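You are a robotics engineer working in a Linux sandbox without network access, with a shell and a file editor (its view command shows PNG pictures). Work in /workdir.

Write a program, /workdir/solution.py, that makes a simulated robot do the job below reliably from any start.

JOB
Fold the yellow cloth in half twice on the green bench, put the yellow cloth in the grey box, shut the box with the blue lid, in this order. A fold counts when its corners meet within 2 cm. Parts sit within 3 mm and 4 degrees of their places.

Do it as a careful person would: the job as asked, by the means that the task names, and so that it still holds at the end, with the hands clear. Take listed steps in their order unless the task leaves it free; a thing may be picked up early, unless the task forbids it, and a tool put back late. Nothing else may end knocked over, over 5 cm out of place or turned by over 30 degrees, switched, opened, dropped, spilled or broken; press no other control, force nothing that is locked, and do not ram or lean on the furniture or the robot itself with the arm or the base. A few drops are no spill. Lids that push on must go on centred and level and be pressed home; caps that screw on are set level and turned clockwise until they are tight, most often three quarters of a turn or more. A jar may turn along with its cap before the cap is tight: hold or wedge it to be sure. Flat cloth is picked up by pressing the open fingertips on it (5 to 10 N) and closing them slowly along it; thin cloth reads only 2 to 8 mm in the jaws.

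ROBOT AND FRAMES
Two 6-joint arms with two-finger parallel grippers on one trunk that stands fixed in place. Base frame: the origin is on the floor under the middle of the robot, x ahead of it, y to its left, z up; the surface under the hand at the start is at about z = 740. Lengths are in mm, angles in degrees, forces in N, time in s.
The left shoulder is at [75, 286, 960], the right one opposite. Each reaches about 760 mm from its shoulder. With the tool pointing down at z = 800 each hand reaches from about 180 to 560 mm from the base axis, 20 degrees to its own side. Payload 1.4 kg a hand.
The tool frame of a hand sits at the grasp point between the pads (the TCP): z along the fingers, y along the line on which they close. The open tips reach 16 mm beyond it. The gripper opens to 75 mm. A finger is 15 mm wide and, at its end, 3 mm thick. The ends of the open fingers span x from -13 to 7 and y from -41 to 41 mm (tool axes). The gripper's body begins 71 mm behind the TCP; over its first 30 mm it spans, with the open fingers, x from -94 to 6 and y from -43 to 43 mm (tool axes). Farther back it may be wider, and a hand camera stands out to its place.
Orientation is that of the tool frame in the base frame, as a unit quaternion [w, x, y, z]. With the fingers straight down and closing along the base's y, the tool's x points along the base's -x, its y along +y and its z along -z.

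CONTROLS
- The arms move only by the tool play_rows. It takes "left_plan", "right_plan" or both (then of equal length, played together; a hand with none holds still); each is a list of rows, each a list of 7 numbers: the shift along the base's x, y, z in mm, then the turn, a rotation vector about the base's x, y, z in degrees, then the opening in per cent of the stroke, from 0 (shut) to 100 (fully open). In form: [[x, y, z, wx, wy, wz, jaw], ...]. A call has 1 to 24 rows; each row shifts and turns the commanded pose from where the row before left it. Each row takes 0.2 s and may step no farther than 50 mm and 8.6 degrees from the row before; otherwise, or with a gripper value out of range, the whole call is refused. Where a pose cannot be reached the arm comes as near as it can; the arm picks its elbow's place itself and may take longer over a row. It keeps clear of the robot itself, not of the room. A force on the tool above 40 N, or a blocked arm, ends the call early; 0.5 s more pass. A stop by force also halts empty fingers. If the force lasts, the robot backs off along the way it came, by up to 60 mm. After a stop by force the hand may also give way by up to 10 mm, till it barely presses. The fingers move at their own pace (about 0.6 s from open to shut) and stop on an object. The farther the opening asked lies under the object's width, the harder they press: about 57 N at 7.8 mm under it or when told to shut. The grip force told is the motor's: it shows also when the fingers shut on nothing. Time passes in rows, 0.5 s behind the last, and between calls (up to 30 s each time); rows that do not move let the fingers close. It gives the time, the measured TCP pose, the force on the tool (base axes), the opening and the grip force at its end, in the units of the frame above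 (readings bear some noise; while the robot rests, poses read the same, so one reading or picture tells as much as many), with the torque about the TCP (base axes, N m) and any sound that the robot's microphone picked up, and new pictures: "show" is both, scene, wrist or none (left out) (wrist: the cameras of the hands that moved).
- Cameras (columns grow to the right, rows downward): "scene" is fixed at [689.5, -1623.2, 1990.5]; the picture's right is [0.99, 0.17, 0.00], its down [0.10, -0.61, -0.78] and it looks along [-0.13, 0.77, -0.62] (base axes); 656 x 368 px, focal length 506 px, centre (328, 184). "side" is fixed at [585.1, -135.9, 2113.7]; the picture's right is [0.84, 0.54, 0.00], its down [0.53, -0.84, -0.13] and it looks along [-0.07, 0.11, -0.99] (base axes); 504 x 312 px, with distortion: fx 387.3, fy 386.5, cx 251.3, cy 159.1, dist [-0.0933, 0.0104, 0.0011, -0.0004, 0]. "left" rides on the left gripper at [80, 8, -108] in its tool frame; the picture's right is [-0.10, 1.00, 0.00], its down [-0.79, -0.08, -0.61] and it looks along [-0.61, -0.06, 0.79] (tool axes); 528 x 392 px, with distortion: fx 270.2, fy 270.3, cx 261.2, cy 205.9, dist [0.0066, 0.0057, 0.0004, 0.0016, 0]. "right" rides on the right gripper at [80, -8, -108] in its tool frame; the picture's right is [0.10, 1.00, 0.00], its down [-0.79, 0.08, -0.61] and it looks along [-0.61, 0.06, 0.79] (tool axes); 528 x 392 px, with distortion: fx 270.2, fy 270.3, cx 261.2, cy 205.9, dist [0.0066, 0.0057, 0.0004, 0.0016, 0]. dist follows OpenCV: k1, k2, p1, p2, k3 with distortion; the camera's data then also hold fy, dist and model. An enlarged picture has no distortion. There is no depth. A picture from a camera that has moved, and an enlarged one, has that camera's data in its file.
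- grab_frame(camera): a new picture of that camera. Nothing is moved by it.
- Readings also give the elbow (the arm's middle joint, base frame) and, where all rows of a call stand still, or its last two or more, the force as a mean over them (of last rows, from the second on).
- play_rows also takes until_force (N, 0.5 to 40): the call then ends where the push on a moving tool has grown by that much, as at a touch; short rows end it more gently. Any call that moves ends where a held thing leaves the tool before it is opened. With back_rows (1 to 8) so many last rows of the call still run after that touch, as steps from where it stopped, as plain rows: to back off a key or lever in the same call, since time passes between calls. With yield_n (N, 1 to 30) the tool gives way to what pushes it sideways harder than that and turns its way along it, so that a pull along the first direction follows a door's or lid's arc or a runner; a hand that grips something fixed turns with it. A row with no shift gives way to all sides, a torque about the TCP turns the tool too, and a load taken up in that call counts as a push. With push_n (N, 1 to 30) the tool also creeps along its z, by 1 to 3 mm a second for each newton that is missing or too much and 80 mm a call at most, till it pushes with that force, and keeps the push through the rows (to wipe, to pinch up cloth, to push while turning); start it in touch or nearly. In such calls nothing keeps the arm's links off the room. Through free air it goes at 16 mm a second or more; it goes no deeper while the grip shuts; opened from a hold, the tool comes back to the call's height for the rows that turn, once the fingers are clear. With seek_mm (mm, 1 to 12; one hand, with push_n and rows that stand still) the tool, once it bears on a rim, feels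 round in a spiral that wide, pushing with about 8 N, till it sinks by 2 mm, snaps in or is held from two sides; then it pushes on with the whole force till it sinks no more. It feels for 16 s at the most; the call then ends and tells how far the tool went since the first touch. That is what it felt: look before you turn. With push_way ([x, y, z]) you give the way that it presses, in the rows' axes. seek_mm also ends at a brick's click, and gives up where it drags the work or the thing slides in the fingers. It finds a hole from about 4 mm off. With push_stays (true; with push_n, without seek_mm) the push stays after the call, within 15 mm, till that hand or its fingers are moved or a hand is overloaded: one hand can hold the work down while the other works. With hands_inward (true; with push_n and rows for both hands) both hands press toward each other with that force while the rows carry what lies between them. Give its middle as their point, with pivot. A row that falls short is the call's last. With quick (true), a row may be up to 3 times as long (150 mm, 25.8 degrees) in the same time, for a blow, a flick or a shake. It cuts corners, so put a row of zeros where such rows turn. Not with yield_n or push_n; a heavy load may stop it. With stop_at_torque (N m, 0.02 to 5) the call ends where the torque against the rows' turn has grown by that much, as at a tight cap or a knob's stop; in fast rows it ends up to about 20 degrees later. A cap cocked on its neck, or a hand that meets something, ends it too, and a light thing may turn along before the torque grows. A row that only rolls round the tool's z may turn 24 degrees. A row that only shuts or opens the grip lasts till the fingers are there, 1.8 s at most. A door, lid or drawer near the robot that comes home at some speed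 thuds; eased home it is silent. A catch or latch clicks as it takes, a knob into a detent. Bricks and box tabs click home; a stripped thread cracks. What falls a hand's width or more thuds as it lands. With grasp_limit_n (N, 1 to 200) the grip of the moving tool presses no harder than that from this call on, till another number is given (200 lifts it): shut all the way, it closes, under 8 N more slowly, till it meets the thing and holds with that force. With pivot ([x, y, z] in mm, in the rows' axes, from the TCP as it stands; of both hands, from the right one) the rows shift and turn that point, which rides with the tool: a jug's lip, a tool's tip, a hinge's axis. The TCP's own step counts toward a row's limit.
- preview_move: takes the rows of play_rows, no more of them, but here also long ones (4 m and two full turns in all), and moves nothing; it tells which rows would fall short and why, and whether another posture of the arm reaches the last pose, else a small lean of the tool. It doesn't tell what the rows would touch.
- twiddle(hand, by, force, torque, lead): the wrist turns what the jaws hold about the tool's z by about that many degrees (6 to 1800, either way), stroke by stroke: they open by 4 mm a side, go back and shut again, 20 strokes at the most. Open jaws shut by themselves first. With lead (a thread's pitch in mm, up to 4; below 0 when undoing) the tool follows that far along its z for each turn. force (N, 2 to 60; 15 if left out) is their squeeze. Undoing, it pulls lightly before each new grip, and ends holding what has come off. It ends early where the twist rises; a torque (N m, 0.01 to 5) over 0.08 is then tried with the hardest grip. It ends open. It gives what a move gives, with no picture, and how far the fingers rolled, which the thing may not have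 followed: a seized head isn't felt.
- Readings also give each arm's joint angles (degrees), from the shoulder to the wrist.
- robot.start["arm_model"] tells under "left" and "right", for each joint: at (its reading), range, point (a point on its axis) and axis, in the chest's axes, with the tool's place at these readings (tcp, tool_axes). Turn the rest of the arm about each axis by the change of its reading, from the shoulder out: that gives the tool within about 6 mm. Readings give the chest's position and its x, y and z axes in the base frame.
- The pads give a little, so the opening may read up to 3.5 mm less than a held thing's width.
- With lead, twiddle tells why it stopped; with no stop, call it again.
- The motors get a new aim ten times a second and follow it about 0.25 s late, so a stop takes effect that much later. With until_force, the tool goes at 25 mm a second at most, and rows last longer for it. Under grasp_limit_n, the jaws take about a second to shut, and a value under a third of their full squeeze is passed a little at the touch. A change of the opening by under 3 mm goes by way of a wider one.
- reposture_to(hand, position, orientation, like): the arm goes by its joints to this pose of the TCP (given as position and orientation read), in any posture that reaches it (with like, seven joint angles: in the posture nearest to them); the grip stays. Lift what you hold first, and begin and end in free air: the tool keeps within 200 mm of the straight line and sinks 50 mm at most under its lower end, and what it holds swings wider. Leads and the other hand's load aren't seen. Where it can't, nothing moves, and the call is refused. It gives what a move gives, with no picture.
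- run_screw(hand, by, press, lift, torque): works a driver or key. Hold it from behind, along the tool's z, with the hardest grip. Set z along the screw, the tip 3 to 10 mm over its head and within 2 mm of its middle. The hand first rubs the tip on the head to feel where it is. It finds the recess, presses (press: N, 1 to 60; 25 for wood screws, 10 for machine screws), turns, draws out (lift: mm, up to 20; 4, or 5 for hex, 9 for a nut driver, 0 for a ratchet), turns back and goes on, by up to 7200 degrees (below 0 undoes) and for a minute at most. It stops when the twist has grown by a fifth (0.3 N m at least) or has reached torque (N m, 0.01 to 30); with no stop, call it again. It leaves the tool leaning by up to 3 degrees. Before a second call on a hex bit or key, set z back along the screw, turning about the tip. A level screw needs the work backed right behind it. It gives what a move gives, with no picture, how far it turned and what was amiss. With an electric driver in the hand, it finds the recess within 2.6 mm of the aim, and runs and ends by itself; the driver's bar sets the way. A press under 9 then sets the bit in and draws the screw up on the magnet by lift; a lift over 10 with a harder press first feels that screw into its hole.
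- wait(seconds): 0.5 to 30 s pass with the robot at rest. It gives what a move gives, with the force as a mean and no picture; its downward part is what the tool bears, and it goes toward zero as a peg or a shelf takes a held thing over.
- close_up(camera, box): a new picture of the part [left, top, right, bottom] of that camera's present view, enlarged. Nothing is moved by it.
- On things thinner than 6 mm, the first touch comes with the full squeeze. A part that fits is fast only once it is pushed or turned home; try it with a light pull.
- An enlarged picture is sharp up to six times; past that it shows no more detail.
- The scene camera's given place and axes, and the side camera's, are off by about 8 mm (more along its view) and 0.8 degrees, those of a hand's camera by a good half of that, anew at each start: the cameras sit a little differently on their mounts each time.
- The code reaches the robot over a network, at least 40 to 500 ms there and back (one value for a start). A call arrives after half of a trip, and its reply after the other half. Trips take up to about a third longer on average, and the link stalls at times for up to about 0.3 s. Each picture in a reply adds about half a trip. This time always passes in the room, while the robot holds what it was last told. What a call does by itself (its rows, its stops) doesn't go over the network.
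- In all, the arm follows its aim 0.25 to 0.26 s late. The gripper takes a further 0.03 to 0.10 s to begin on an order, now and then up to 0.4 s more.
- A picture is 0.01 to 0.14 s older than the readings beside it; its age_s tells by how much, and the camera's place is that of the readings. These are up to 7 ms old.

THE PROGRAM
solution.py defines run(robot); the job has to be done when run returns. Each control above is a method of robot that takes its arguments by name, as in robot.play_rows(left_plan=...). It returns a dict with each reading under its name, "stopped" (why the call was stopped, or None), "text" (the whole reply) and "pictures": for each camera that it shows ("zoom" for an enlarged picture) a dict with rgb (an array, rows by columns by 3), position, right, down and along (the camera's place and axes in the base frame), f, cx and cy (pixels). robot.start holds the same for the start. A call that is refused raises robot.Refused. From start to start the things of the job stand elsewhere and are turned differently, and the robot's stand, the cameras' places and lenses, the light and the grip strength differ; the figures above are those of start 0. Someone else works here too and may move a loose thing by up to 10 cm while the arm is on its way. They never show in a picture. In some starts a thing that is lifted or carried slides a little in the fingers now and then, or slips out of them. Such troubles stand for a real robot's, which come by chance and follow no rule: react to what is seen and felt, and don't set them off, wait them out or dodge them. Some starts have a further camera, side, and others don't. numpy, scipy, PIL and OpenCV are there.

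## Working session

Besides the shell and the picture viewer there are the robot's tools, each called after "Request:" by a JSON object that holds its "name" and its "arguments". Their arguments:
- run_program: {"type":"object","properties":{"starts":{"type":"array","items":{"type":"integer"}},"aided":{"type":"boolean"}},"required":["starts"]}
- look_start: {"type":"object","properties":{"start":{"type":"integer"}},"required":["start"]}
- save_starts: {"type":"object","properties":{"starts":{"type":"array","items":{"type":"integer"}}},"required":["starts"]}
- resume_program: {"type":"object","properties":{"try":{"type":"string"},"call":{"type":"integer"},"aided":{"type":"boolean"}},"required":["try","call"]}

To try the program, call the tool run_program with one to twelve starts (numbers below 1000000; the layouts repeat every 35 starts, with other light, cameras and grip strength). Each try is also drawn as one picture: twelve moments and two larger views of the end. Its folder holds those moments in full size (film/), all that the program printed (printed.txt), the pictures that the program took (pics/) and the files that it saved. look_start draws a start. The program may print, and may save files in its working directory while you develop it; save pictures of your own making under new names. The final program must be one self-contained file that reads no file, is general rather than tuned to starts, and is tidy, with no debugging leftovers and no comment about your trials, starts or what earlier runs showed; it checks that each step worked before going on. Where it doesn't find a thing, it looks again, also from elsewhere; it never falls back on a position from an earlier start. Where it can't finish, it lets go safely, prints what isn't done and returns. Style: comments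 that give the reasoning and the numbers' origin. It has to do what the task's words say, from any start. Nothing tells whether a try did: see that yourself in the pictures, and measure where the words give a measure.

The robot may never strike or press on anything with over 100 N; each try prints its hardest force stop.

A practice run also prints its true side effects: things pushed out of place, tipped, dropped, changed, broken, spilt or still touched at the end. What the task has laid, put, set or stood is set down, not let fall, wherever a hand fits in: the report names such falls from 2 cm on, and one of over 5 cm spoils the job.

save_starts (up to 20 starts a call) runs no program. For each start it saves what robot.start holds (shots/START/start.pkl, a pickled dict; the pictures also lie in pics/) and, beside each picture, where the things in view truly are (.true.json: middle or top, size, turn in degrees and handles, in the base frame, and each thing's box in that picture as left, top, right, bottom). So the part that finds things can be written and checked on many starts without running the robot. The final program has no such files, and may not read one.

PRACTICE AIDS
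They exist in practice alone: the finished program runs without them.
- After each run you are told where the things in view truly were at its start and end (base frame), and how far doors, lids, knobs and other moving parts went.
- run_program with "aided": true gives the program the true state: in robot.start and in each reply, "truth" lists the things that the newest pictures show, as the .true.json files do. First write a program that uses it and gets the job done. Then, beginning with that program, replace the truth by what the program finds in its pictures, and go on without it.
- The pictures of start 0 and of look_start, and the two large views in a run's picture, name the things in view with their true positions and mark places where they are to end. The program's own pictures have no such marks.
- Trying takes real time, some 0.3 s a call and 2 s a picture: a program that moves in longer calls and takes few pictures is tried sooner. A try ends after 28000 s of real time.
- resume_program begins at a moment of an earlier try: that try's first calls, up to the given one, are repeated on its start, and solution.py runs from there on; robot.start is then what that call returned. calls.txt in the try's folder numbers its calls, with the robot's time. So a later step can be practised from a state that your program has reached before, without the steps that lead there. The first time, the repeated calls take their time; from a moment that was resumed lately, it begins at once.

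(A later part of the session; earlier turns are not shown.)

```bash
cd /workdir && cat src/a_base.py
```

```text
import math
import re
from collections import namedtuple

import cv2
import numpy as np
from scipy import ndimage
from scipy.spatial.transform import Rotation

UP = np.array([0.0, 0.0, 1.0])
AHEAD = np.array([1.0, 0.0, 0.0])
DOWN = np.diag([-1.0, 1.0, -1.0])
JOINTS = [0, 1, 3, 4, 5, 6]
STROKE = 75.0
EMPTY = 0.8
TIP = np.array([4.0, 0.0, 16.0])
APEX = np.array([7.0, 38.5, 14.0])
STIFFNESS = np.array([80.0, 80.0, 80.0, 10.0, 10.0, 10.0])
ERROR_MEAN = np.r_[np.zeros(6), 0.04, 0.06, 0.45, np.zeros(9)]
ERROR_SIGMA = np.r_[1.5, 1.5, 1.5, 3, 3, 3, 0.03, 0.04, 0.2, 4, 4, 8, 0.5, 0.5, 0.5, 15, 15, 15]
PLAY = np.array([0.2, 0.15, 0.15, 0.25, 0.25, 0.3])
EASINGS = sorted((math.hypot(tilt, twist), tilt, twist) for tilt in range(-30, 55, 5) for twist in range(0, 40, 6))
EDGE_TERMS = 5
CELL = 4.0
GRID = np.stack(np.meshgrid(np.arange(140, 900, CELL), np.arange(-640, 640, CELL), 0.0, indexing="ij"), -1)[:, :, 0]

Slab = namedtuple("Slab", "name colour half radius depth top knob")
LID = Slab("lid", "blue", 102.0, 10.0, 3.0, 9.0, 26.0)
BOX = Slab("box", "grey", 100.0, 9.0, 45.0, 45.0, 0.0)
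KNOB = 13.0
# (z, least x, greatest x, half width at the least)
HULL = [(16, -13, 7, 0), (-12, -35, 15, 10), (-40, -60, 22, 20), (-71, -94, 30, 43), (-101, -94, 105, 43)]


class Trouble(Exception):
    """A step did not work."""


def turn(degrees):
    return cv2.Rodrigues(np.radians(np.asarray(degrees, float)))[0]


def turn_vector(matrix):
    return np.degrees(Rotation.from_matrix(matrix).as_rotvec())


def unit(v):
    return np.asarray(v, float) / np.linalg.norm(v)


def heading(degrees):
    return np.array([np.cos(np.radians(degrees)), np.sin(np.radians(degrees)), 0.0])


def bearing(v):
    return np.degrees(np.arctan2(v[1], v[0]))


def wrap(degrees, period=360.0):
    return (degrees + period / 2) % period - period / 2


def hand_axes(yaw=0.0, tilt=0.0):
    return turn([0, 0, yaw]) @ turn([0, -tilt, 0]) @ DOWN


def fit(blocks, mean, sigma, scales, first=None):
    x = np.array(mean if first is None else first, float)
    weight = 1.0 / np.asarray(sigma, float) ** 2
    for scale in scales:
        normal, slope = np.diag(weight), weight * (x - mean)
        for function, index in blocks:
            part = x[index]
            miss = function(part)
            if len(miss) == 0:
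                continue
            jac = np.array([function(part + 1e-3 * e) - miss for e in np.eye(len(part))]).T / 1e-3
            trust = 1.0 / (1.0 + (miss / scale) ** 2)
            normal[np.ix_(index, index)] += jac.T @ (jac * trust[:, None])
            slope[index] += jac.T @ (trust * miss)
        x -= np.linalg.solve(normal, slope)
    return x


class Arm:
    def __init__(self, name, start):
        self.name = name
        self.side = 1 if name == "left" else -1
        model, chest = start["arm_model"][name], np.array(start["chest position"])
        self.zero = np.array(model["at"])[JOINTS]
        self.limits = np.array(model["range"])[JOINTS]
        self.points = np.array(model["point"])[JOINTS] + chest
        self.axes = np.array([unit(a) for a in np.array(model["axis"])[JOINTS]])
        self.tool = (np.array(model["tcp"]) + chest,
                     Rotation.from_matrix(np.array(model["tool_axes"]).T).as_matrix())
        self.base = self.points[0]
        place, rot, points, _ = self.chain(np.array([0, 0, 90, 90, 90, 0]))
        self.shoulder = points[1] - self.base
        self.wrist = rot.T @ (np.array([points[5][0], place[1], points[4][2]]) - place)
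        forearm = points[3] - points[2]
        self.lengths = points[2][2] - points[1][2], np.linalg.norm(forearm), points[3][2] - points[4][2]
        self.crook = math.atan2(forearm[2], forearm[0])
        self.errors = ERROR_MEAN.copy()
        self.trim = np.zeros(6)
        self.read(start)
        self.command = self.chain(self.angles)[:2]
        self.adrift = True
        self.jaw = self.width
        place, axes = camera_pose(start["pictures"][name])
        self.mount = (self.command[1].T @ (place - self.command[0]), self.command[1].T @ axes)

    def read(self, reply):
        self.angles = np.array(reply[self.name + "_joint angles"])[JOINTS]
        self.width = reply[self.name + "_gripper_width"]
        self.force = np.array(reply.get(self.name + "_mean force", reply[self.name + "_ft_force"]))

    def chain(self, angles):
        rot, shift, points, axes = np.eye(3), np.zeros(3), [], []
        for point, axis, angle in zip(self.points, self.axes, angles - self.zero):
            points.append(rot @ point + shift)
            axes.append(rot @ axis)
            rot = rot @ turn(axis * angle)
            shift = points[-1] - rot @ point
        return rot @ self.tool[0] + shift, rot @ self.tool[1], np.array(points), np.array(axes)

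    def moments(self, angles):
        place, rot, points, axes = self.chain(angles)
        masses = [(2, points[2], 9.0), (3, points[3], 8.0), (6, place + rot @ [-40, 0, -120], 12.0)]
        return np.array([sum(np.cross(at - points[j], -UP * newtons) @ axes[j] / 1000
                             for link, at, newtons in masses if link > j) for j in (1, 2, 3)])

    def slack(self, angles, errors=None, moments=None):
        errors = self.errors if errors is None else errors
        moments = self.moments(angles) if moments is None else moments
        return errors[:6] + np.r_[0, errors[6:9] * moments, 0, 0]

    def pose(self):
        place, rot = self.chain(self.angles + self.slack(self.angles))[:2]
        return place + self.errors[15:], rot

    def tip(self):
        place, rot = self.pose()
        return place + rot @ TIP

    def lens(self, errors=None):
        errors = self.errors if errors is None else errors
        return self.mount[0] + self.mount[1] @ errors[9:12], self.mount[1] @ turn(errors[12:15])

    def camera(self, angles, errors=None, moments=None, play=0.0):
        errors = self.errors if errors is None else errors
        place, rot = self.chain(angles + self.slack(angles, errors, moments) + play)[:2]
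        offset, axes = self.lens(errors)
        return place + errors[15:] + rot @ offset, rot @ axes

    def solve(self, place, rot, margin=0.0):
        wrist = place - self.errors[15:] + rot @ self.wrist - self.base
        swing = math.atan2(wrist[1], wrist[0])
        cos, sin = math.cos(swing), math.sin(swing)
        x, _, z = (np.array([[cos, sin, 0], [-sin, cos, 0], [0, 0, 1]]) @ rot).T
        pitch = math.atan2(z[0], z[2]) % (2 * math.pi)
        level = np.array([math.cos(pitch), 0, -math.sin(pitch)])
        roll = math.atan2(x @ [-z[1] * math.sin(pitch), math.hypot(z[0], z[2]), -z[1] * math.cos(pitch)], x @ level)
        upper, fore, link = self.lengths
        out = math.hypot(wrist[0], wrist[1]) - self.shoulder[0] - link * math.sin(pitch)
        high = wrist[2] - self.shoulder[2] - link * math.cos(pitch)
        bend = (out ** 2 + high ** 2 - upper ** 2 - fore ** 2) / (2 * upper * fore)
        if abs(bend) > math.cos(math.radians(3 * margin)):
            return None
        bend = math.acos(bend)
        lift = math.atan2(out, high) - math.atan2(fore * math.sin(bend), upper + fore * math.cos(bend))
        elbow = bend + self.crook
        angles = np.degrees([-self.side * swing, lift, elbow, pitch - lift - elbow,
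                             math.pi / 2 + self.side * math.asin(z[1]), -self.side * roll])
        inside = (angles > self.limits[:, 0] + margin).all() and (angles < self.limits[:, 1] - margin).all()
        return angles if inside else None

    def reaches(self, tip, rot, margin=6.0):
        place = tip - rot @ TIP
        camera, palm = place + rot @ self.mount[0] - self.base, place - 100 * rot[:, 2] - self.base
        clear = (camera[0] > 130 or camera[2] > -40) and palm[0] > 170
        return clear and self.solve(place, rot, margin) is not None

    def ease(self, tip, rot, margin=6.0):
        """The reachable axes nearest to the wanted ones, and how far they differ."""
        swing = bearing(tip - self.base)
        back = -np.sign(wrap(bearing(-rot[:, 0]) - swing))
        for cost, tilt, twist in EASINGS:
            eased = turn(heading(swing - 90) * tilt) @ turn(UP * back * twist) @ rot
            if self.reaches(tip, eased, margin):
                return eased, cost
        return rot, np.inf

    def aim(self, tip, rot):
        angles = self.solve(tip - rot @ TIP, rot)
        if angles is None:
            raise Trouble(f"the {self.name} hand cannot reach {np.round(tip)}")
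        return angles - self.slack(angles)

    def order(self, tip, rot, push=None):
        angles = self.aim(tip, rot)
        if push is not None:
            points, axes = self.chain(angles)[2:]
            angles = angles + np.degrees(np.cross(axes, tip - points) @ push / 1000 / STIFFNESS)
        return self.chain(angles + self.trim)[:2]


def camera_pose(picture):
    axes = np.c_[picture["right"], picture["down"], picture["along"]]
    return np.array(picture["position"], float), Rotation.from_matrix(axes).as_matrix()


class View:
    def __init__(self, picture, arm=None):
        self.rgb = picture["rgb"]
        self.arm = arm
        self.angles = None if arm is None else arm.angles.copy()
        self.place, self.axes = camera_pose(picture) if arm is None else arm.camera(arm.angles)
        self.focal = picture["f"]
        self.matrix = np.array([[picture["f"], 0, picture["cx"] - 0.5],
                                [0, picture.get("fy", picture["f"]), picture["cy"] - 0.5], [0, 0, 1]])
        self.dist = np.array(picture.get("dist", np.zeros(5)), float)
        hsv = cv2.cvtColor(cv2.GaussianBlur(self.rgb, (0, 0), 0.7), cv2.COLOR_RGB2HSV).astype(int)
        hue, sat, val = 2 * hsv[..., 0], hsv[..., 1], hsv[..., 2]
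        self.yellow = (hue > 32) & (hue < 70) & (sat > 145) & (val > 35)
        self.green = (hue > 80) & (hue < 190) & (sat > 45) & (val > 18)
        self.blue = (hue > 205) & (hue < 250) & (sat > 80) & (val > 40)
        self.grey = (sat < 60) & (val > 55) & ~self.green

    def rays(self, pixels):
        if len(pixels) == 0:
            return np.zeros((0, 3))
        flat = cv2.undistortPoints(np.array(pixels, float).reshape(-1, 1, 2), self.matrix, self.dist)
        return np.c_[flat.reshape(-1, 2), np.ones(len(pixels))]

    def on_level(self, pixels, z):
        rays = self.rays(pixels) @ self.axes.T
        return self.place + rays * ((z - self.place[2]) / np.minimum(rays[:, 2:], -1e-3))

    def pixels(self, points):
        local = (np.asarray(points, float).reshape(-1, 3) - self.place) @ self.axes
        flat = local[:, :2] / np.maximum(local[:, 2:], 1e-6)
        ahead = (local[:, 2] > 1) & (np.abs(flat).max(axis=1) < 1.5)
        x, y = np.where(ahead[:, None], flat, 0.0).T
        k1, k2, p1, p2, k3 = self.dist
        r2 = x * x + y * y
        radial = 1 + r2 * (k1 + r2 * (k2 + r2 * k3))
        bent = np.c_[x * radial + 2 * p1 * x * y + p2 * (r2 + 2 * x * x),
                     y * radial + p1 * (r2 + 2 * y * y) + 2 * p2 * x * y]
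        return np.where(ahead[:, None], bent * np.diag(self.matrix)[:2] + self.matrix[:2, 2], -1e4)

    def at(self, image, pixels, order=0):
        pixels = np.asarray(pixels)
        return ndimage.map_coordinates(image, [pixels[..., 1], pixels[..., 0]], order=order)

    def border(self, mask, outside, shade, every=5):
        """Sub-pixel points where the mask meets the outside mask."""
        labels, _ = ndimage.label(mask)
        mask = mask & (np.bincount(labels.ravel())[labels] > 300)
        contours = cv2.findContours(mask.astype(np.uint8), cv2.RETR_EXTERNAL, cv2.CHAIN_APPROX_NONE)[0]
        if not contours:
            return np.zeros((0, 2))
        pixels = np.vstack([c[::every, 0] for c in contours])
        pixels = pixels[((pixels > 6) & (pixels < np.array(mask.shape[::-1]) - 7)).all(axis=1)]
        slope = np.dstack(np.gradient(cv2.GaussianBlur(mask.astype(np.float32), (0, 0), 2))[::-1])
        out = -slope[pixels[:, 1], pixels[:, 0]]
        out /= np.linalg.norm(out, axis=1, keepdims=True) + 1e-9
        keep = self.at(outside, pixels + 5 * out) & self.at(outside, pixels + 3 * out)
        pixels, out = pixels[keep], out[keep]
        steps = np.arange(-4, 4.01, 0.25)
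        profile = self.at(shade, pixels[:, None] + steps[:, None] * out[:, None], 1)
        high, low = profile[:, :4].mean(axis=1), profile[:, -4:].mean(axis=1)
        share = np.clip((profile - low[:, None]) / (high - low + 1e-6)[:, None], 0, 1)
        return pixels + out * (0.25 * share.sum(axis=1) - 4.125)[:, None]

    def yellowness(self):
        return self.rgb.astype(np.float32) @ np.float32([1.0, 0.3, -0.8])

    def rim(self, colour):
        rgb = self.rgb.astype(np.float32)
        return self.border(getattr(self, colour), self.green, rgb @ np.float32([0.5, -1.0, 0.5]), 3)

    def cloth_border(self, every=5):
        return self.border(self.yellow, self.green, self.yellowness(), every)


def finger_apexes(view):
    """Pixels of the two finger ends, each only where cloth lies behind it."""
    arm, found = view.arm, {}
    shade = view.yellowness()
    for sign in (1, -1):
        local = (APEX * [1, sign, 1] - arm.mount[0]) @ arm.mount[1]
        u, v = np.round(view.matrix @ local / local[2])[:2].astype(int)
        left, top = u - 40, v - 35
        patch, cloth = shade[top:v + 35, left:u + 40], view.yellow[top:v + 35, left:u + 40]
        if cloth.mean() < 0.3:
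            continue
        bright, dark = np.median(patch[cloth]), np.percentile(patch, 2)
        fine = cv2.resize(patch, None, fx=4, fy=4, interpolation=cv2.INTER_LINEAR)
        labels, _ = ndimage.label(fine < (bright + dark) / 2)
        lowest = labels[-1][labels[-1] > 0]
        if len(lowest) == 0:
            continue
        rows, columns = np.nonzero(labels == np.bincount(lowest).argmax())
        end = rows < rows.min() + 8
        apex = np.array([left + (columns[end].mean() + 0.5) / 4 - 0.5, top + rows.min() / 4 - 0.5])
        around = np.linspace(np.pi, 2 * np.pi, 9)
        if rows.min() > 8 and np.ptp(columns[end]) < 40 and view.at(
                view.yellow, apex + 6 * np.c_[np.cos(around), np.sin(around)]).all():
            found[sign] = apex
    return found


def outline_miss(points, corners, bows):
    nearest, miss, normals = np.full(len(points), 1e9), np.zeros(len(points)), np.zeros((len(points), 2))
    for k in range(4):
        edge = corners[(k + 1) % 4] - corners[k]
        length = np.linalg.norm(edge)
        normal = np.array([edge[1], -edge[0]]) / length
        along = (points - corners[k]) @ edge / length ** 2
        within = np.clip(along, 0, 1)
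        off = (points - corners[k]) @ normal - np.sin(np.pi * np.outer(within, 1 + np.arange(EDGE_TERMS))) @ bows[k]
        distance = np.hypot(off, (along - within) * length)
        closer = distance < nearest
        nearest[closer], miss[closer], normals[closer] = distance[closer], np.copysign(distance, off)[closer], normal
    return miss, normals


def find_cloth(views, bench):
< truncated lines 329-408 >
...           off, normals = outline_miss(place[:2] + ways[:, :2] * depth[:, None],
                                        x[:8].reshape(4, 2), x[9:shape].reshape(4, -1))
            slant = np.abs(ways[:, 2]) / np.hypot(ways[:, 2], (ways[:, :2] * normals).sum(axis=1))
            return off * slant * view.focal / depth / 0.7
        return miss

    def apex_block(view, sign, ray):
        def miss(x):
            offset, axes = view.arm.lens(x)
            local = (APEX * [1, sign, 1] - offset) @ axes
            return (local[:2] / local[2] - ray[:2]) * view.focal / 0.7
        return miss

    def square(x):
        sides = np.linalg.norm(x.reshape(4, 2) - np.roll(x.reshape(4, 2), 1, axis=0), axis=1)
        return np.r_[(sides - sides.mean()) / 4, (np.linalg.norm(x[:2] - x[4:6]) - np.linalg.norm(x[2:4] - x[6:])) / 10]

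    def anchor_block(arm):
        angles = np.mean([view.angles for view in views if view.arm is arm], axis=0)
        read, moments = arm.chain(angles)[0], arm.moments(angles)
        return lambda x: (arm.chain(angles + arm.slack(angles, x, moments))[0] + x[15:] - read) / 4

    blocks += [(square, np.arange(8))] + [(anchor_block(arm), own[arm]) for arm in arms]
    for view in views:
        play = sum(map(len, mean)) + np.arange(6)
        mean.append(np.zeros(6))
        sigma.append(PLAY)
        pixels = view.cloth_border()
        near = np.linalg.norm(view.on_level(pixels, bench) - corners.mean(axis=0), axis=1) < 300
        edges.append((edge_block(view, view.rays(pixels[near]), view.arm.moments(view.angles)),
                      np.r_[np.arange(shape), own[view.arm], play]))
        blocks += [(apex_block(view, sign, view.rays([pixel])[0]), own[view.arm])
                   for sign, pixel in finger_apexes(view).items()]
    x = fit(edges + blocks, np.concatenate(mean), np.concatenate(sigma), [60, 40, 25, 15, 10, 6, 4, 3, 2, 2, 2, 2])
    for arm in arms:
        arm.errors = x[own[arm]]
    misses = [np.percentile(np.abs(f(x[i])), 75) * 0.7 if len(f(x[i])) else 0.0 for f, i in edges]
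    play = np.abs([x[i[-6:]] / PLAY for _, i in edges]).max()
    note("calibrate", x[8], np.round(misses, 2).tolist(), play, len(blocks) - 3)  #D
    return Sheet(np.c_[x[:8].reshape(4, 2), np.full(4, x[8])], x[9:shape].reshape(4, -1)), max(misses) < 1.5 and play < 4


def spot_slab(views, slab, height, least=0.25):
    """Rough pose of the box or lid: a square rimmed with its colour, with green all round it."""
    counts = np.zeros((3, GRID[..., 0].size))
    for view in views:
        pixels = view.pixels(GRID + UP * height)
        counts += [view.at(mask, pixels) for mask in (getattr(view, slab.colour), view.yellow, view.green)]
    seen = counts.sum(axis=0).reshape(GRID.shape[:2]) > 0
    own, yellow, green = (counts / (counts.sum(axis=0) + 1e-6)).reshape(3, *GRID.shape[:2]).astype(np.float32)
    reach = np.arange(-38, 39) * CELL
    offsets = np.stack(np.meshgrid(reach, reach, 0.0, indexing="ij"), -1)[:, :, 0]
    best = 0.0, None
    for yaw in range(-42, 48, 6):
        out = np.abs(offsets @ turn(UP * yaw)).max(axis=-1) - slab.half
        score = 1.0
        for share, low, high in ((own + yellow, -slab.half - 1, -2), (own, -18, -2), (green + 0.4 * ~seen, 2, 18)):
            zone = ((out > low) & (out < high)).astype(np.float32)
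            score = score * cv2.filter2D(share.astype(np.float32), -1, zone / zone.sum(), borderType=cv2.BORDER_CONSTANT)
        if score.max() > best[0]:
            best = score.max(), (GRID.reshape(-1, 3)[score.argmax()] + UP * height, turn(UP * yaw))
    note("spot", slab.name, best[0], best[1] and (best[1][0], bearing(best[1][1][:, 0])))  #D
    return best[1] if best[0] > least else None


def trace_slab(views, slab, guess, sigma, gate=25.0):
    """Fits the silhouette; gives the pose and how many of the four sides were seen to fit."""
    rays = [view.rays(view.rim(slab.colour)) @ view.axes.T for view in views]
    eyes = np.vstack([np.tile(view.place, (len(own), 1)) for view, own in zip(views, rays)])
    rays = np.vstack(rays)
    steep = rays[:, 2] < -0.3
    eyes, rays = eyes[steep], rays[steep]

    def pose(x):
        return guess[0] + x[:3], turn(x[3:]) @ guess[1]

    def grazes(x):
        place, rot = pose(x)
        start, way = (eyes - place) @ rot, rays @ rot
        depth = (np.linspace(0, -slab.depth, 2 + int(slab.depth / 6)) - start[:, 2:]) / way[:, 2:]
        points = start[:, None, :2] + way[:, None, :2] * depth[..., None]
        corner = np.abs(points) - (slab.half - slab.radius)
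        out = np.linalg.norm(np.maximum(corner, 0), axis=-1) + np.minimum(corner.max(axis=-1), 0) - slab.radius
        return out.min(axis=1), points[np.arange(len(out)), out.argmin(axis=1)]

    near = np.abs(grazes(np.zeros(6))[0]) < gate
    eyes, rays = eyes[near], rays[near]
    x = fit([(lambda x: grazes(x)[0], np.arange(6))], np.zeros(6), sigma, [15, 10, 6, 3, 2, 1, 1, 0.7])
    out, points = grazes(x)
    points = points[np.abs(out) < 1.5]
    sides = np.bincount(np.round(np.arctan2(points[:, 1], points[:, 0]) / (np.pi / 2)).astype(int) % 4, minlength=4)
    note("trace", slab.name, pose(x)[0], turn_vector(pose(x)[1]), sides, len(out), np.round(np.median(np.abs(out)), 2) if len(out) else None)  #D
    return pose(x), int((sides >= 10).sum())


def between(a, b, t):
    return a[0] + t * (b[0] - a[0]), turn(t * turn_vector(b[1] @ a[1].T)) @ a[1]


def viewpoint(arm, target, distance, yaw, tilt=0.0, ahead=22.0):
    """A pose from which the hand camera sees the target, `ahead` degrees off the tool's z."""
    for extra in range(0, 60, 5):
        rot = turn(heading(bearing(target - arm.base) - 90) * extra) @ hand_axes(yaw, tilt)
        sight = rot @ [-np.sin(np.radians(ahead)), 0, np.cos(np.radians(ahead))]
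        tip = target - distance * sight + rot @ (TIP - arm.mount[0])
        if arm.reaches(tip, rot):
            return tip, rot
    return None


class Rig:
    def __init__(self, robot):
        self.robot = robot
        self.left, self.right = self.arms = [Arm(name, robot.start) for name in ("left", "right")]
        self.fixed = [name for name in ("scene", "side") if name in robot.start["pictures"]]
        self.bench = 740.0
        self.reply = robot.start
        self.free = np.zeros(GRID.shape[:2], bool)
        self.places = {"cloth": None, "box": None, "lid": None}
        self.size = None

    def play(self, commands, jaws=None, **options):
        """commands: arm -> list of commanded poses, one for each row."""
        count, done = len(next(iter(commands.values()))), 0
        while done < count:
            part, plans = range(done, min(done + 24, count)), {}
            for arm, poses in commands.items():
                rows = plans[arm.name + "_plan"] = []
                for k in part:
                    arm.jaw = arm.jaw if jaws is None else jaws[k]
                    step = np.r_[poses[k][0] - arm.command[0], turn_vector(poses[k][1] @ arm.command[1].T)]
                    step /= max(1.0, np.linalg.norm(step[:3]) / 49, np.linalg.norm(step[3:]) / 8.5)
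                    rows.append([*step.tolist(), float(np.clip(100 * arm.jaw / STROKE, 0, 100))])
                    arm.command = arm.command[0] + step[:3], turn(step[3:]) @ arm.command[1]
            self.reply = self.robot.play_rows(**plans, **options)
            for arm in self.arms:
                arm.read(self.reply)
            stopped, done = self.reply["stopped"] or "", part.stop
            if stopped or "out of reach" in self.reply["text"]:
                note("STOPPED", self.reply["time_s"], [k.replace("out of reach, approached as far as the arm can","short")[:105] for k in self.reply["text"].split("\n") if not re.match("(left|right|chest|time)[_ ][a-z_ ]*:|stops so|.*joints allow", k)], [a.width for a in commands])  #D
                for arm in commands:
                    if stopped or arm.name + " hand out of reach" in self.reply["text"]:
                        arm.command, arm.adrift = arm.chain(arm.angles)[:2], True
                row = re.search(r"row (\d+)", stopped)
                if row and "left the tool" in stopped and all(arm.width > EMPTY for arm in commands):
                    done = min(part.start + int(row.group(1)), count - 1)
                elif stopped or max(map(float, re.findall(r"short by ([\d.]+) mm", self.reply["text"])), default=99) > 12:
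                    return False
        return True

    def follow(self, tracks, speed, jaw=None, **options):
        """tracks: arm -> commanded poses to pass through; speed in mm/s."""
        tracks = {arm: [arm.command] + list(track) for arm, track in tracks.items()}
        cost = np.max([[max(np.linalg.norm(b[0] - a[0]) / (0.2 * speed),
                            np.linalg.norm(turn_vector(b[1] @ a[1].T)) / min(8.0, 0.1 * speed), 1e-6)
                        for a, b in zip(track, track[1:])] for track in tracks.values()], axis=0)
        marks = np.r_[0, np.cumsum(cost)]
        pace = np.ones(int(np.ceil(marks[-1])) + 1)
        pace[0] = pace[-1] = 0.5
        where = np.interp(np.cumsum(pace) / pace.sum() * marks[-1], marks, np.arange(len(marks)))
        legs = np.minimum(where.astype(int), len(cost) - 1)
        commands = {arm: [between(track[k], track[k + 1], w - k) for k, w in zip(legs, where)]
                    for arm, track in tracks.items()}
        return self.play(commands, None if jaw is None else [jaw] * len(where), **options)

    def move(self, stations, speed=100.0, jaw=None):
        """stations: a list of dicts arm -> (tip, axes), passed in straight lines."""
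        if not self.follow({arm: [arm.order(*poses[arm]) for poses in stations] for arm in stations[0]}, speed, jaw):
            raise Trouble("a move was cut short")

    def travel(self, goals, jaw=None):
        tracks = {}
        for arm, (tip, rot) in goals.items():
            arm.trim = np.zeros(6)
            goal = arm.aim(tip, rot)
            track = [arm.chain(arm.angles + t * (goal - arm.angles))[:2] for t in np.linspace(0, 1, 9)]
            floor = min(track[0][0][2], track[-1][0][2])
            tracks[arm] = [(place + UP * max(0.0, floor - place[2]), axes) for place, axes in track[1:]]
        if not self.follow(tracks, 220.0, jaw):
            return False
        for arm in goals:
            if arm.adrift:
                self.anchor(arm)
        return True

    def allows(self, stations):
        """Asks the robot whether it would pass these stations clear of itself."""
        plans = {}
        for arm in stations[0]:
            if any(arm.solve(poses[arm][0] - poses[arm][1] @ TIP, poses[arm][1]) is None for poses in stations):
                return False
            track = [arm.command] + [arm.order(*poses[arm]) for poses in stations]
            plans[arm.name + "_plan"] = [[*(b[0] - a[0]).tolist(), *turn_vector(b[1] @ a[1].T).tolist(), min(100.0, 100 * arm.jaw / STROKE)]
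                                         for a, b in zip(track, track[1:])]
        text = self.robot.preview_move(**plans)["text"]
        if "fall short" in text: note("preview", text[:150])  #D
        return "fall short" not in text

    def anchor(self, arm):
        x, y, z, w = Rotation.from_matrix(arm.command[1]).as_quat()
        try:
            self.reply = self.robot.reposture_to(hand=arm.name, position=arm.command[0].tolist(), orientation=[w, x, y, z],
                                                 like=self.reply[arm.name + "_joint angles"])
        except self.robot.Refused:
            return
        arm.read(self.reply)
        arm.adrift = False

    def settle(self, poses, tolerance=1.0):
        for _ in range(3):
            off = {arm: pose for arm, pose in poses.items()
                   if np.linalg.norm((arm.tip() - pose[0]) * [1, 1, 0.5]) > tolerance
                   or np.linalg.norm(turn_vector(arm.pose()[1] @ pose[1].T)) > 0.5 * tolerance}
            if not off:
                break
            for arm, pose in off.items():
                arm.trim = np.clip(arm.trim + 0.8 * (arm.aim(*pose) - arm.angles), -2, 2)
            self.play({arm: [arm.order(*pose)] * 2 for arm, pose in off.items()})
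        show(self, "settled", list(poses), poses)  #D

    def press(self, poses, force):
        tracks = {arm: [arm.order(tip - UP, rot), arm.order(tip, rot, -force * UP)] for arm, (tip, rot) in poses.items()}
        if not self.follow(tracks, 40.0):
            raise Trouble("the hand met something on its way down")

    def hold(self, arms, jaws):
        return self.play({arm: [arm.command] * len(jaws) for arm in arms}, jaws)

    def home(self, arm):
        return np.array([280.0, arm.side * 330.0, self.bench + 220]), hand_axes()

    def look(self, arm):
        return View(self.robot.grab_frame(camera=arm.name)["pictures"][arm.name], arm)

    def look_fixed(self):
        return [View(self.robot.grab_frame(camera=name)["pictures"][name]) for name in self.fixed]

    def chart(self, views):
        free, taken = False, False
        for view in views:
            pixels = view.pixels(GRID + UP * self.bench)
            free = free | view.at(view.green | view.yellow, pixels)
            taken = taken | view.at(view.blue | view.grey, pixels)
        self.free = np.where(free | taken, free, self.free.ravel()).reshape(self.free.shape)

    def room(self):
        """A function: how far points lie inside the free part of the bench (below 0: outside)."""
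        free = ndimage.binary_closing(self.free, iterations=2)
        depth = CELL * (ndimage.distance_transform_edt(free) - ndimage.distance_transform_edt(~free))
        return lambda points: ndimage.map_coordinates(depth, ((points - GRID[0, 0])[:, :2] / CELL).T, order=1, mode="nearest")

    def gap(self, points):
        """How near the points come to the box, the lid or its knob."""
        least = np.inf
        for slab in (BOX, LID):
            pose = self.places[slab.name]
            if pose is not None:
                local = (points - pose[0]) @ pose[1]
                for half, top in ((slab.half, 0.0), (KNOB, slab.knob)):
                    out = np.c_[np.abs(local[:, :2]) - half, local[:, 2] - top]
                    least = min(least, (np.linalg.norm(np.maximum(out, 0), axis=1) + np.minimum(out.max(axis=1), 0)).min())
        return least


def hull(stations, jaw):
    """Points on the outside of the hands at these stations."""
    local = np.array([(x, sign * max(half, jaw / 2 + 4), z) for z, low, high, half in HULL
                      for x in np.linspace(low, high, 5) for sign in (-1, 0, 1)]) - TIP
    return np.vstack([tip + local @ rot.T for poses in stations for tip, rot in poses.values()])


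def eased(poses):
    return {arm: (tip, arm.ease(tip, rot)[0]) for arm, (tip, rot) in poses.items()}


def shifted(poses, shift):
    return {arm: (tip + shift, rot) for arm, (tip, rot) in poses.items()}


def raised(poses, height):
    return eased(shifted(poses, UP * height))
```

```bash
cd /workdir && sed -n 325,412p src/a_base.py; cat src/b_job.py
```

```text
    return miss, normals


def find_cloth(views, bench):
    """Rough corners, anticlockwise, from a vote of all views on a grid over the bench."""
    votes = 0
    for view in views:
        pixels = view.pixels(GRID + UP * bench)
        votes = votes + view.at(view.yellow, pixels).astype(int) - view.at(view.green, pixels)
    labels, count = ndimage.label(ndimage.binary_opening(votes.reshape(GRID.shape[:2]) > 0, iterations=2))
    if count == 0:
        return None
    cells = GRID[labels == 1 + np.bincount(labels.ravel())[1:].argmax()][:, :2]
    corners = cv2.boxPoints(cv2.minAreaRect(cells.astype(np.float32))).astype(float)
    corners = corners[np.argsort([bearing(c) for c in corners - corners.mean(axis=0)])]
    return np.c_[corners, np.full(4, bench)]


class Sheet:
    """The outline of the cloth as it lies: four corners, anticlockwise, and four wavy edges."""

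    def __init__(self, corners, bows):
        self.corners, self.bows = corners, bows
        self.middle = corners.mean(axis=0)
        self.edges = np.roll(corners, -1, axis=0) - corners
        self.lengths = np.linalg.norm(self.edges, axis=1)
        self.normals = np.cross(self.edges, UP) / self.lengths[:, None]

    def facing(self, way):
        return int(np.argmax(self.normals @ way))

    def on_edge(self, k, share=0.5):
        bow = self.bows[k] @ np.sin(np.pi * share * (1 + np.arange(EDGE_TERMS)))
        return self.corners[k] + share * self.edges[k] + bow * self.normals[k]


def trace_sheet(views, bench, thickness, guess=None):
    corners = find_cloth(views, bench) if guess is None else guess
    if corners is None:
        return None
    points, weights = [], []
    for view in views:
        seen = view.on_level(view.cloth_border(4), bench + 2)
        sight = seen - view.place
        normals = outline_miss(seen[:, :2], corners[:, :2], np.zeros((4, EDGE_TERMS)))[1]
        slope = (sight[:, :2] * normals).sum(axis=1) / -sight[:, 2]
        hidden = thickness * np.maximum(slope, 0)
        points.append(seen[:, :2] - normals * hidden[:, None] / 2)
        weights.append(1 / np.hypot(np.linalg.norm(sight, axis=1) / 250 * np.hypot(1, slope), hidden / 2))
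    points, weights = np.vstack(points), np.concatenate(weights)
    near = np.abs(outline_miss(points, corners[:, :2], np.zeros((4, EDGE_TERMS)))[0]) < 45
    points, weights = points[near], weights[near]

    def miss(x):
        return outline_miss(points, x[:8].reshape(4, 2), x[8:].reshape(4, -1))[0] * weights

    x = fit([(miss, np.arange(8 + 4 * EDGE_TERMS))], np.r_[corners[:, :2].ravel(), np.zeros(4 * EDGE_TERMS)],
            np.r_[np.full(8, 10.0), np.tile(4.0 / (1 + np.arange(EDGE_TERMS)), 4)], [20, 10, 6, 4, 3, 3])
    sheet = Sheet(np.c_[x[:8].reshape(4, 2), np.full(4, bench)], x[8:].reshape(4, -1))
    sheet.points = points
    return sheet


def calibrate(arms, views, corners, bench, bench_sigma=3.0):
    shape = 9 + 4 * EDGE_TERMS
    mean = [np.r_[corners[:, :2].ravel(), bench, np.zeros(4 * EDGE_TERMS)]]
    sigma = [np.r_[np.full(8, 50.0), bench_sigma, np.tile(10.0 / (1 + np.arange(EDGE_TERMS)), 4)]]
    own, blocks, edges = {}, [], []
    for arm in arms:
        own[arm] = sum(map(len, mean)) + np.arange(len(ERROR_MEAN))
        mean.append(ERROR_MEAN)
        sigma.append(ERROR_SIGMA)

    def edge_block(view, rays, moments):
        cameras = {}

        def miss(x):
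            key = x[shape:].tobytes()
            if key not in cameras:
                cameras[key] = view.arm.camera(view.angles, x[shape:-6], moments, x[-6:])
            place, axes = cameras[key]
            ways = rays @ axes.T
            depth = (x[8] + 1.5 - place[2]) / np.minimum(ways[:, 2], -0.05)
            off, normals = outline_miss(place[:2] + ways[:, :2] * depth[:, None],
                                        x[:8].reshape(4, 2), x[9:shape].reshape(4, -1))
            slant = np.abs(ways[:, 2]) / np.hypot(ways[:, 2], (ways[:, :2] * normals).sum(axis=1))
            return off * slant * view.focal / depth / 0.7
        return miss

# (forward, outward, distance, yaw, tilt, ahead)
SURVEY = [(0, 120, 380, -10, 0, 18), (0, 120, 330, -95, 0, 20), (60, 130, 260, 45, -10, 15),
          (40, 90, 230, -25, 20, 31), (-90, 160, 260, -50, 0, 15)]
SEARCH = [(400, 150), (600, 150), (400, 400), (600, 400)]


def view_from(rig, goals):
    goals = {arm: goal for arm, goal in goals.items() if goal is not None}
    if goals:
        rig.travel(goals, STROKE)
        rig.hold(list(goals), [STROKE])
    return [rig.look(arm) for arm in goals]


def search(rig, finder):
    """Looks all over the bench till the finder gives something."""
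    views = rig.look_fixed()
    for x, y in SEARCH:
        found = finder(views)
        if found is not None:
            return found
        views += view_from(rig, {arm: viewpoint(arm, np.array([x, arm.side * y, rig.bench]), 400, 0) for arm in rig.arms})
    return finder(views)


def note_slabs(rig, views, least):
    rig.chart(views)
    for slab in (BOX, LID):
        rig.places[slab.name] = spot_slab(views, slab, rig.bench + slab.top, least) or rig.places[slab.name]


def survey(rig):
    for _ in range(3):
        corners = search(rig, lambda views: find_cloth(views, rig.bench))
        if corners is None:
            raise Trouble("the cloth is not to be seen")
        views = []
        for forward, outward, distance, yaw, tilt, ahead in SURVEY:
            views += view_from(rig, {arm: viewpoint(arm, corners.mean(axis=0) + [forward, arm.side * outward, 0],
                                                    distance, arm.side * yaw, tilt, ahead) for arm in rig.arms})
        corners = find_cloth(views, rig.bench)
        if corners is None:
            continue
        sheet, agreed = calibrate(rig.arms, views, corners, rig.bench)
        if agreed:
            rig.bench = sheet.middle[2]
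            for view in views:
                view.place, view.axes = view.arm.camera(view.angles)
            note_slabs(rig, views, 0.25)
            rig.places["cloth"], rig.size = sheet.middle, sheet.lengths.mean()
            return sheet
        for arm in rig.arms:
            arm.errors = ERROR_MEAN.copy()
    raise Trouble("the pictures of the cloth do not agree")


def inspect(rig):
    for _ in range(3):
        middle = rig.places["cloth"]
        views = view_from(rig, {arm: viewpoint(arm, middle + [0, arm.side * 120, 0], 350, -65 * arm.side, ahead=19) for arm in rig.arms})
        note_slabs(rig, views, 0.45)
        sheet = trace_sheet(views, rig.bench, 10.0)
        if sheet is None:
            corners = search(rig, lambda views: find_cloth(views, rig.bench))
            if corners is None:
                break
            rig.places["cloth"] = corners.mean(axis=0)
            continue
        rig.places["cloth"] = sheet.middle
        note("inspect", np.round(sheet.corners[:, :2]).tolist(), sheet.lengths); draw(rig, views, sheet, "inspect")  #D
        if np.linalg.norm(sheet.middle - middle) < 50:
            return sheet
    raise Trouble("the cloth is not to be seen")


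def locate(rig, slab, arm, height=None):
    """The box or lid as one hand's camera sees it from above."""
    height = rig.bench + slab.top if height is None else height
    for _ in range(4):
        guess = rig.places[slab.name] or search(rig, lambda views: spot_slab(views, slab, height))
        if guess is None:
            break
        views = view_from(rig, {arm: viewpoint(arm, guess[0], 310, 0, -10, 21)})
        for view in views: keep(view.rgb, "locate")  #D
        pose = rig.places[slab.name] = spot_slab(views, slab, height) if views else None
        if pose is not None and np.linalg.norm(pose[0] - guess[0]) < 40:
            pose, sides = trace_slab(views, slab, pose, [10, 10, 1.5, 0.2, 0.2, 5])
            if sides >= 3:
                rig.chart(views)
                rig.places[slab.name] = pose
                return pose, views[0]
    raise Trouble(f"the {slab.name} is not to be seen")


def lies_still(views, sheet):
    points = np.array([sheet.on_edge(k, share) - 9 * sheet.normals[k] + 2 * UP for k in range(4) for share in np.linspace(0.1, 0.9, 9)])
    return sum(view.at(view.green, view.pixels(points)).sum() for view in views) < 3


def extent(view, start, way):
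    """How far the cloth reaches from a point along a way, or None where its end is hidden."""
    steps = np.arange(40, 200, 1.0)
    pixels = view.pixels(start + np.outer(steps, way))
    yellow, green = view.at(view.yellow, pixels), view.at(view.green, pixels)
    if not yellow.any():
        return None
    last = np.nonzero(yellow)[0].max()
    return steps[last] if green[last:last + 12].any() else None


def edge_shift(view, point, inward, half, height):
    """How far inward of a point the cloth's outline passes, or None where it is not seen there."""
    seen = view.on_level(view.cloth_border(1), point[2] + height) - point
    seen = seen[(np.abs(seen @ np.cross(UP, inward)) < half) & (np.abs(seen @ inward) < 16)]
    return np.median(seen @ inward) if len(seen) >= 8 else None
```

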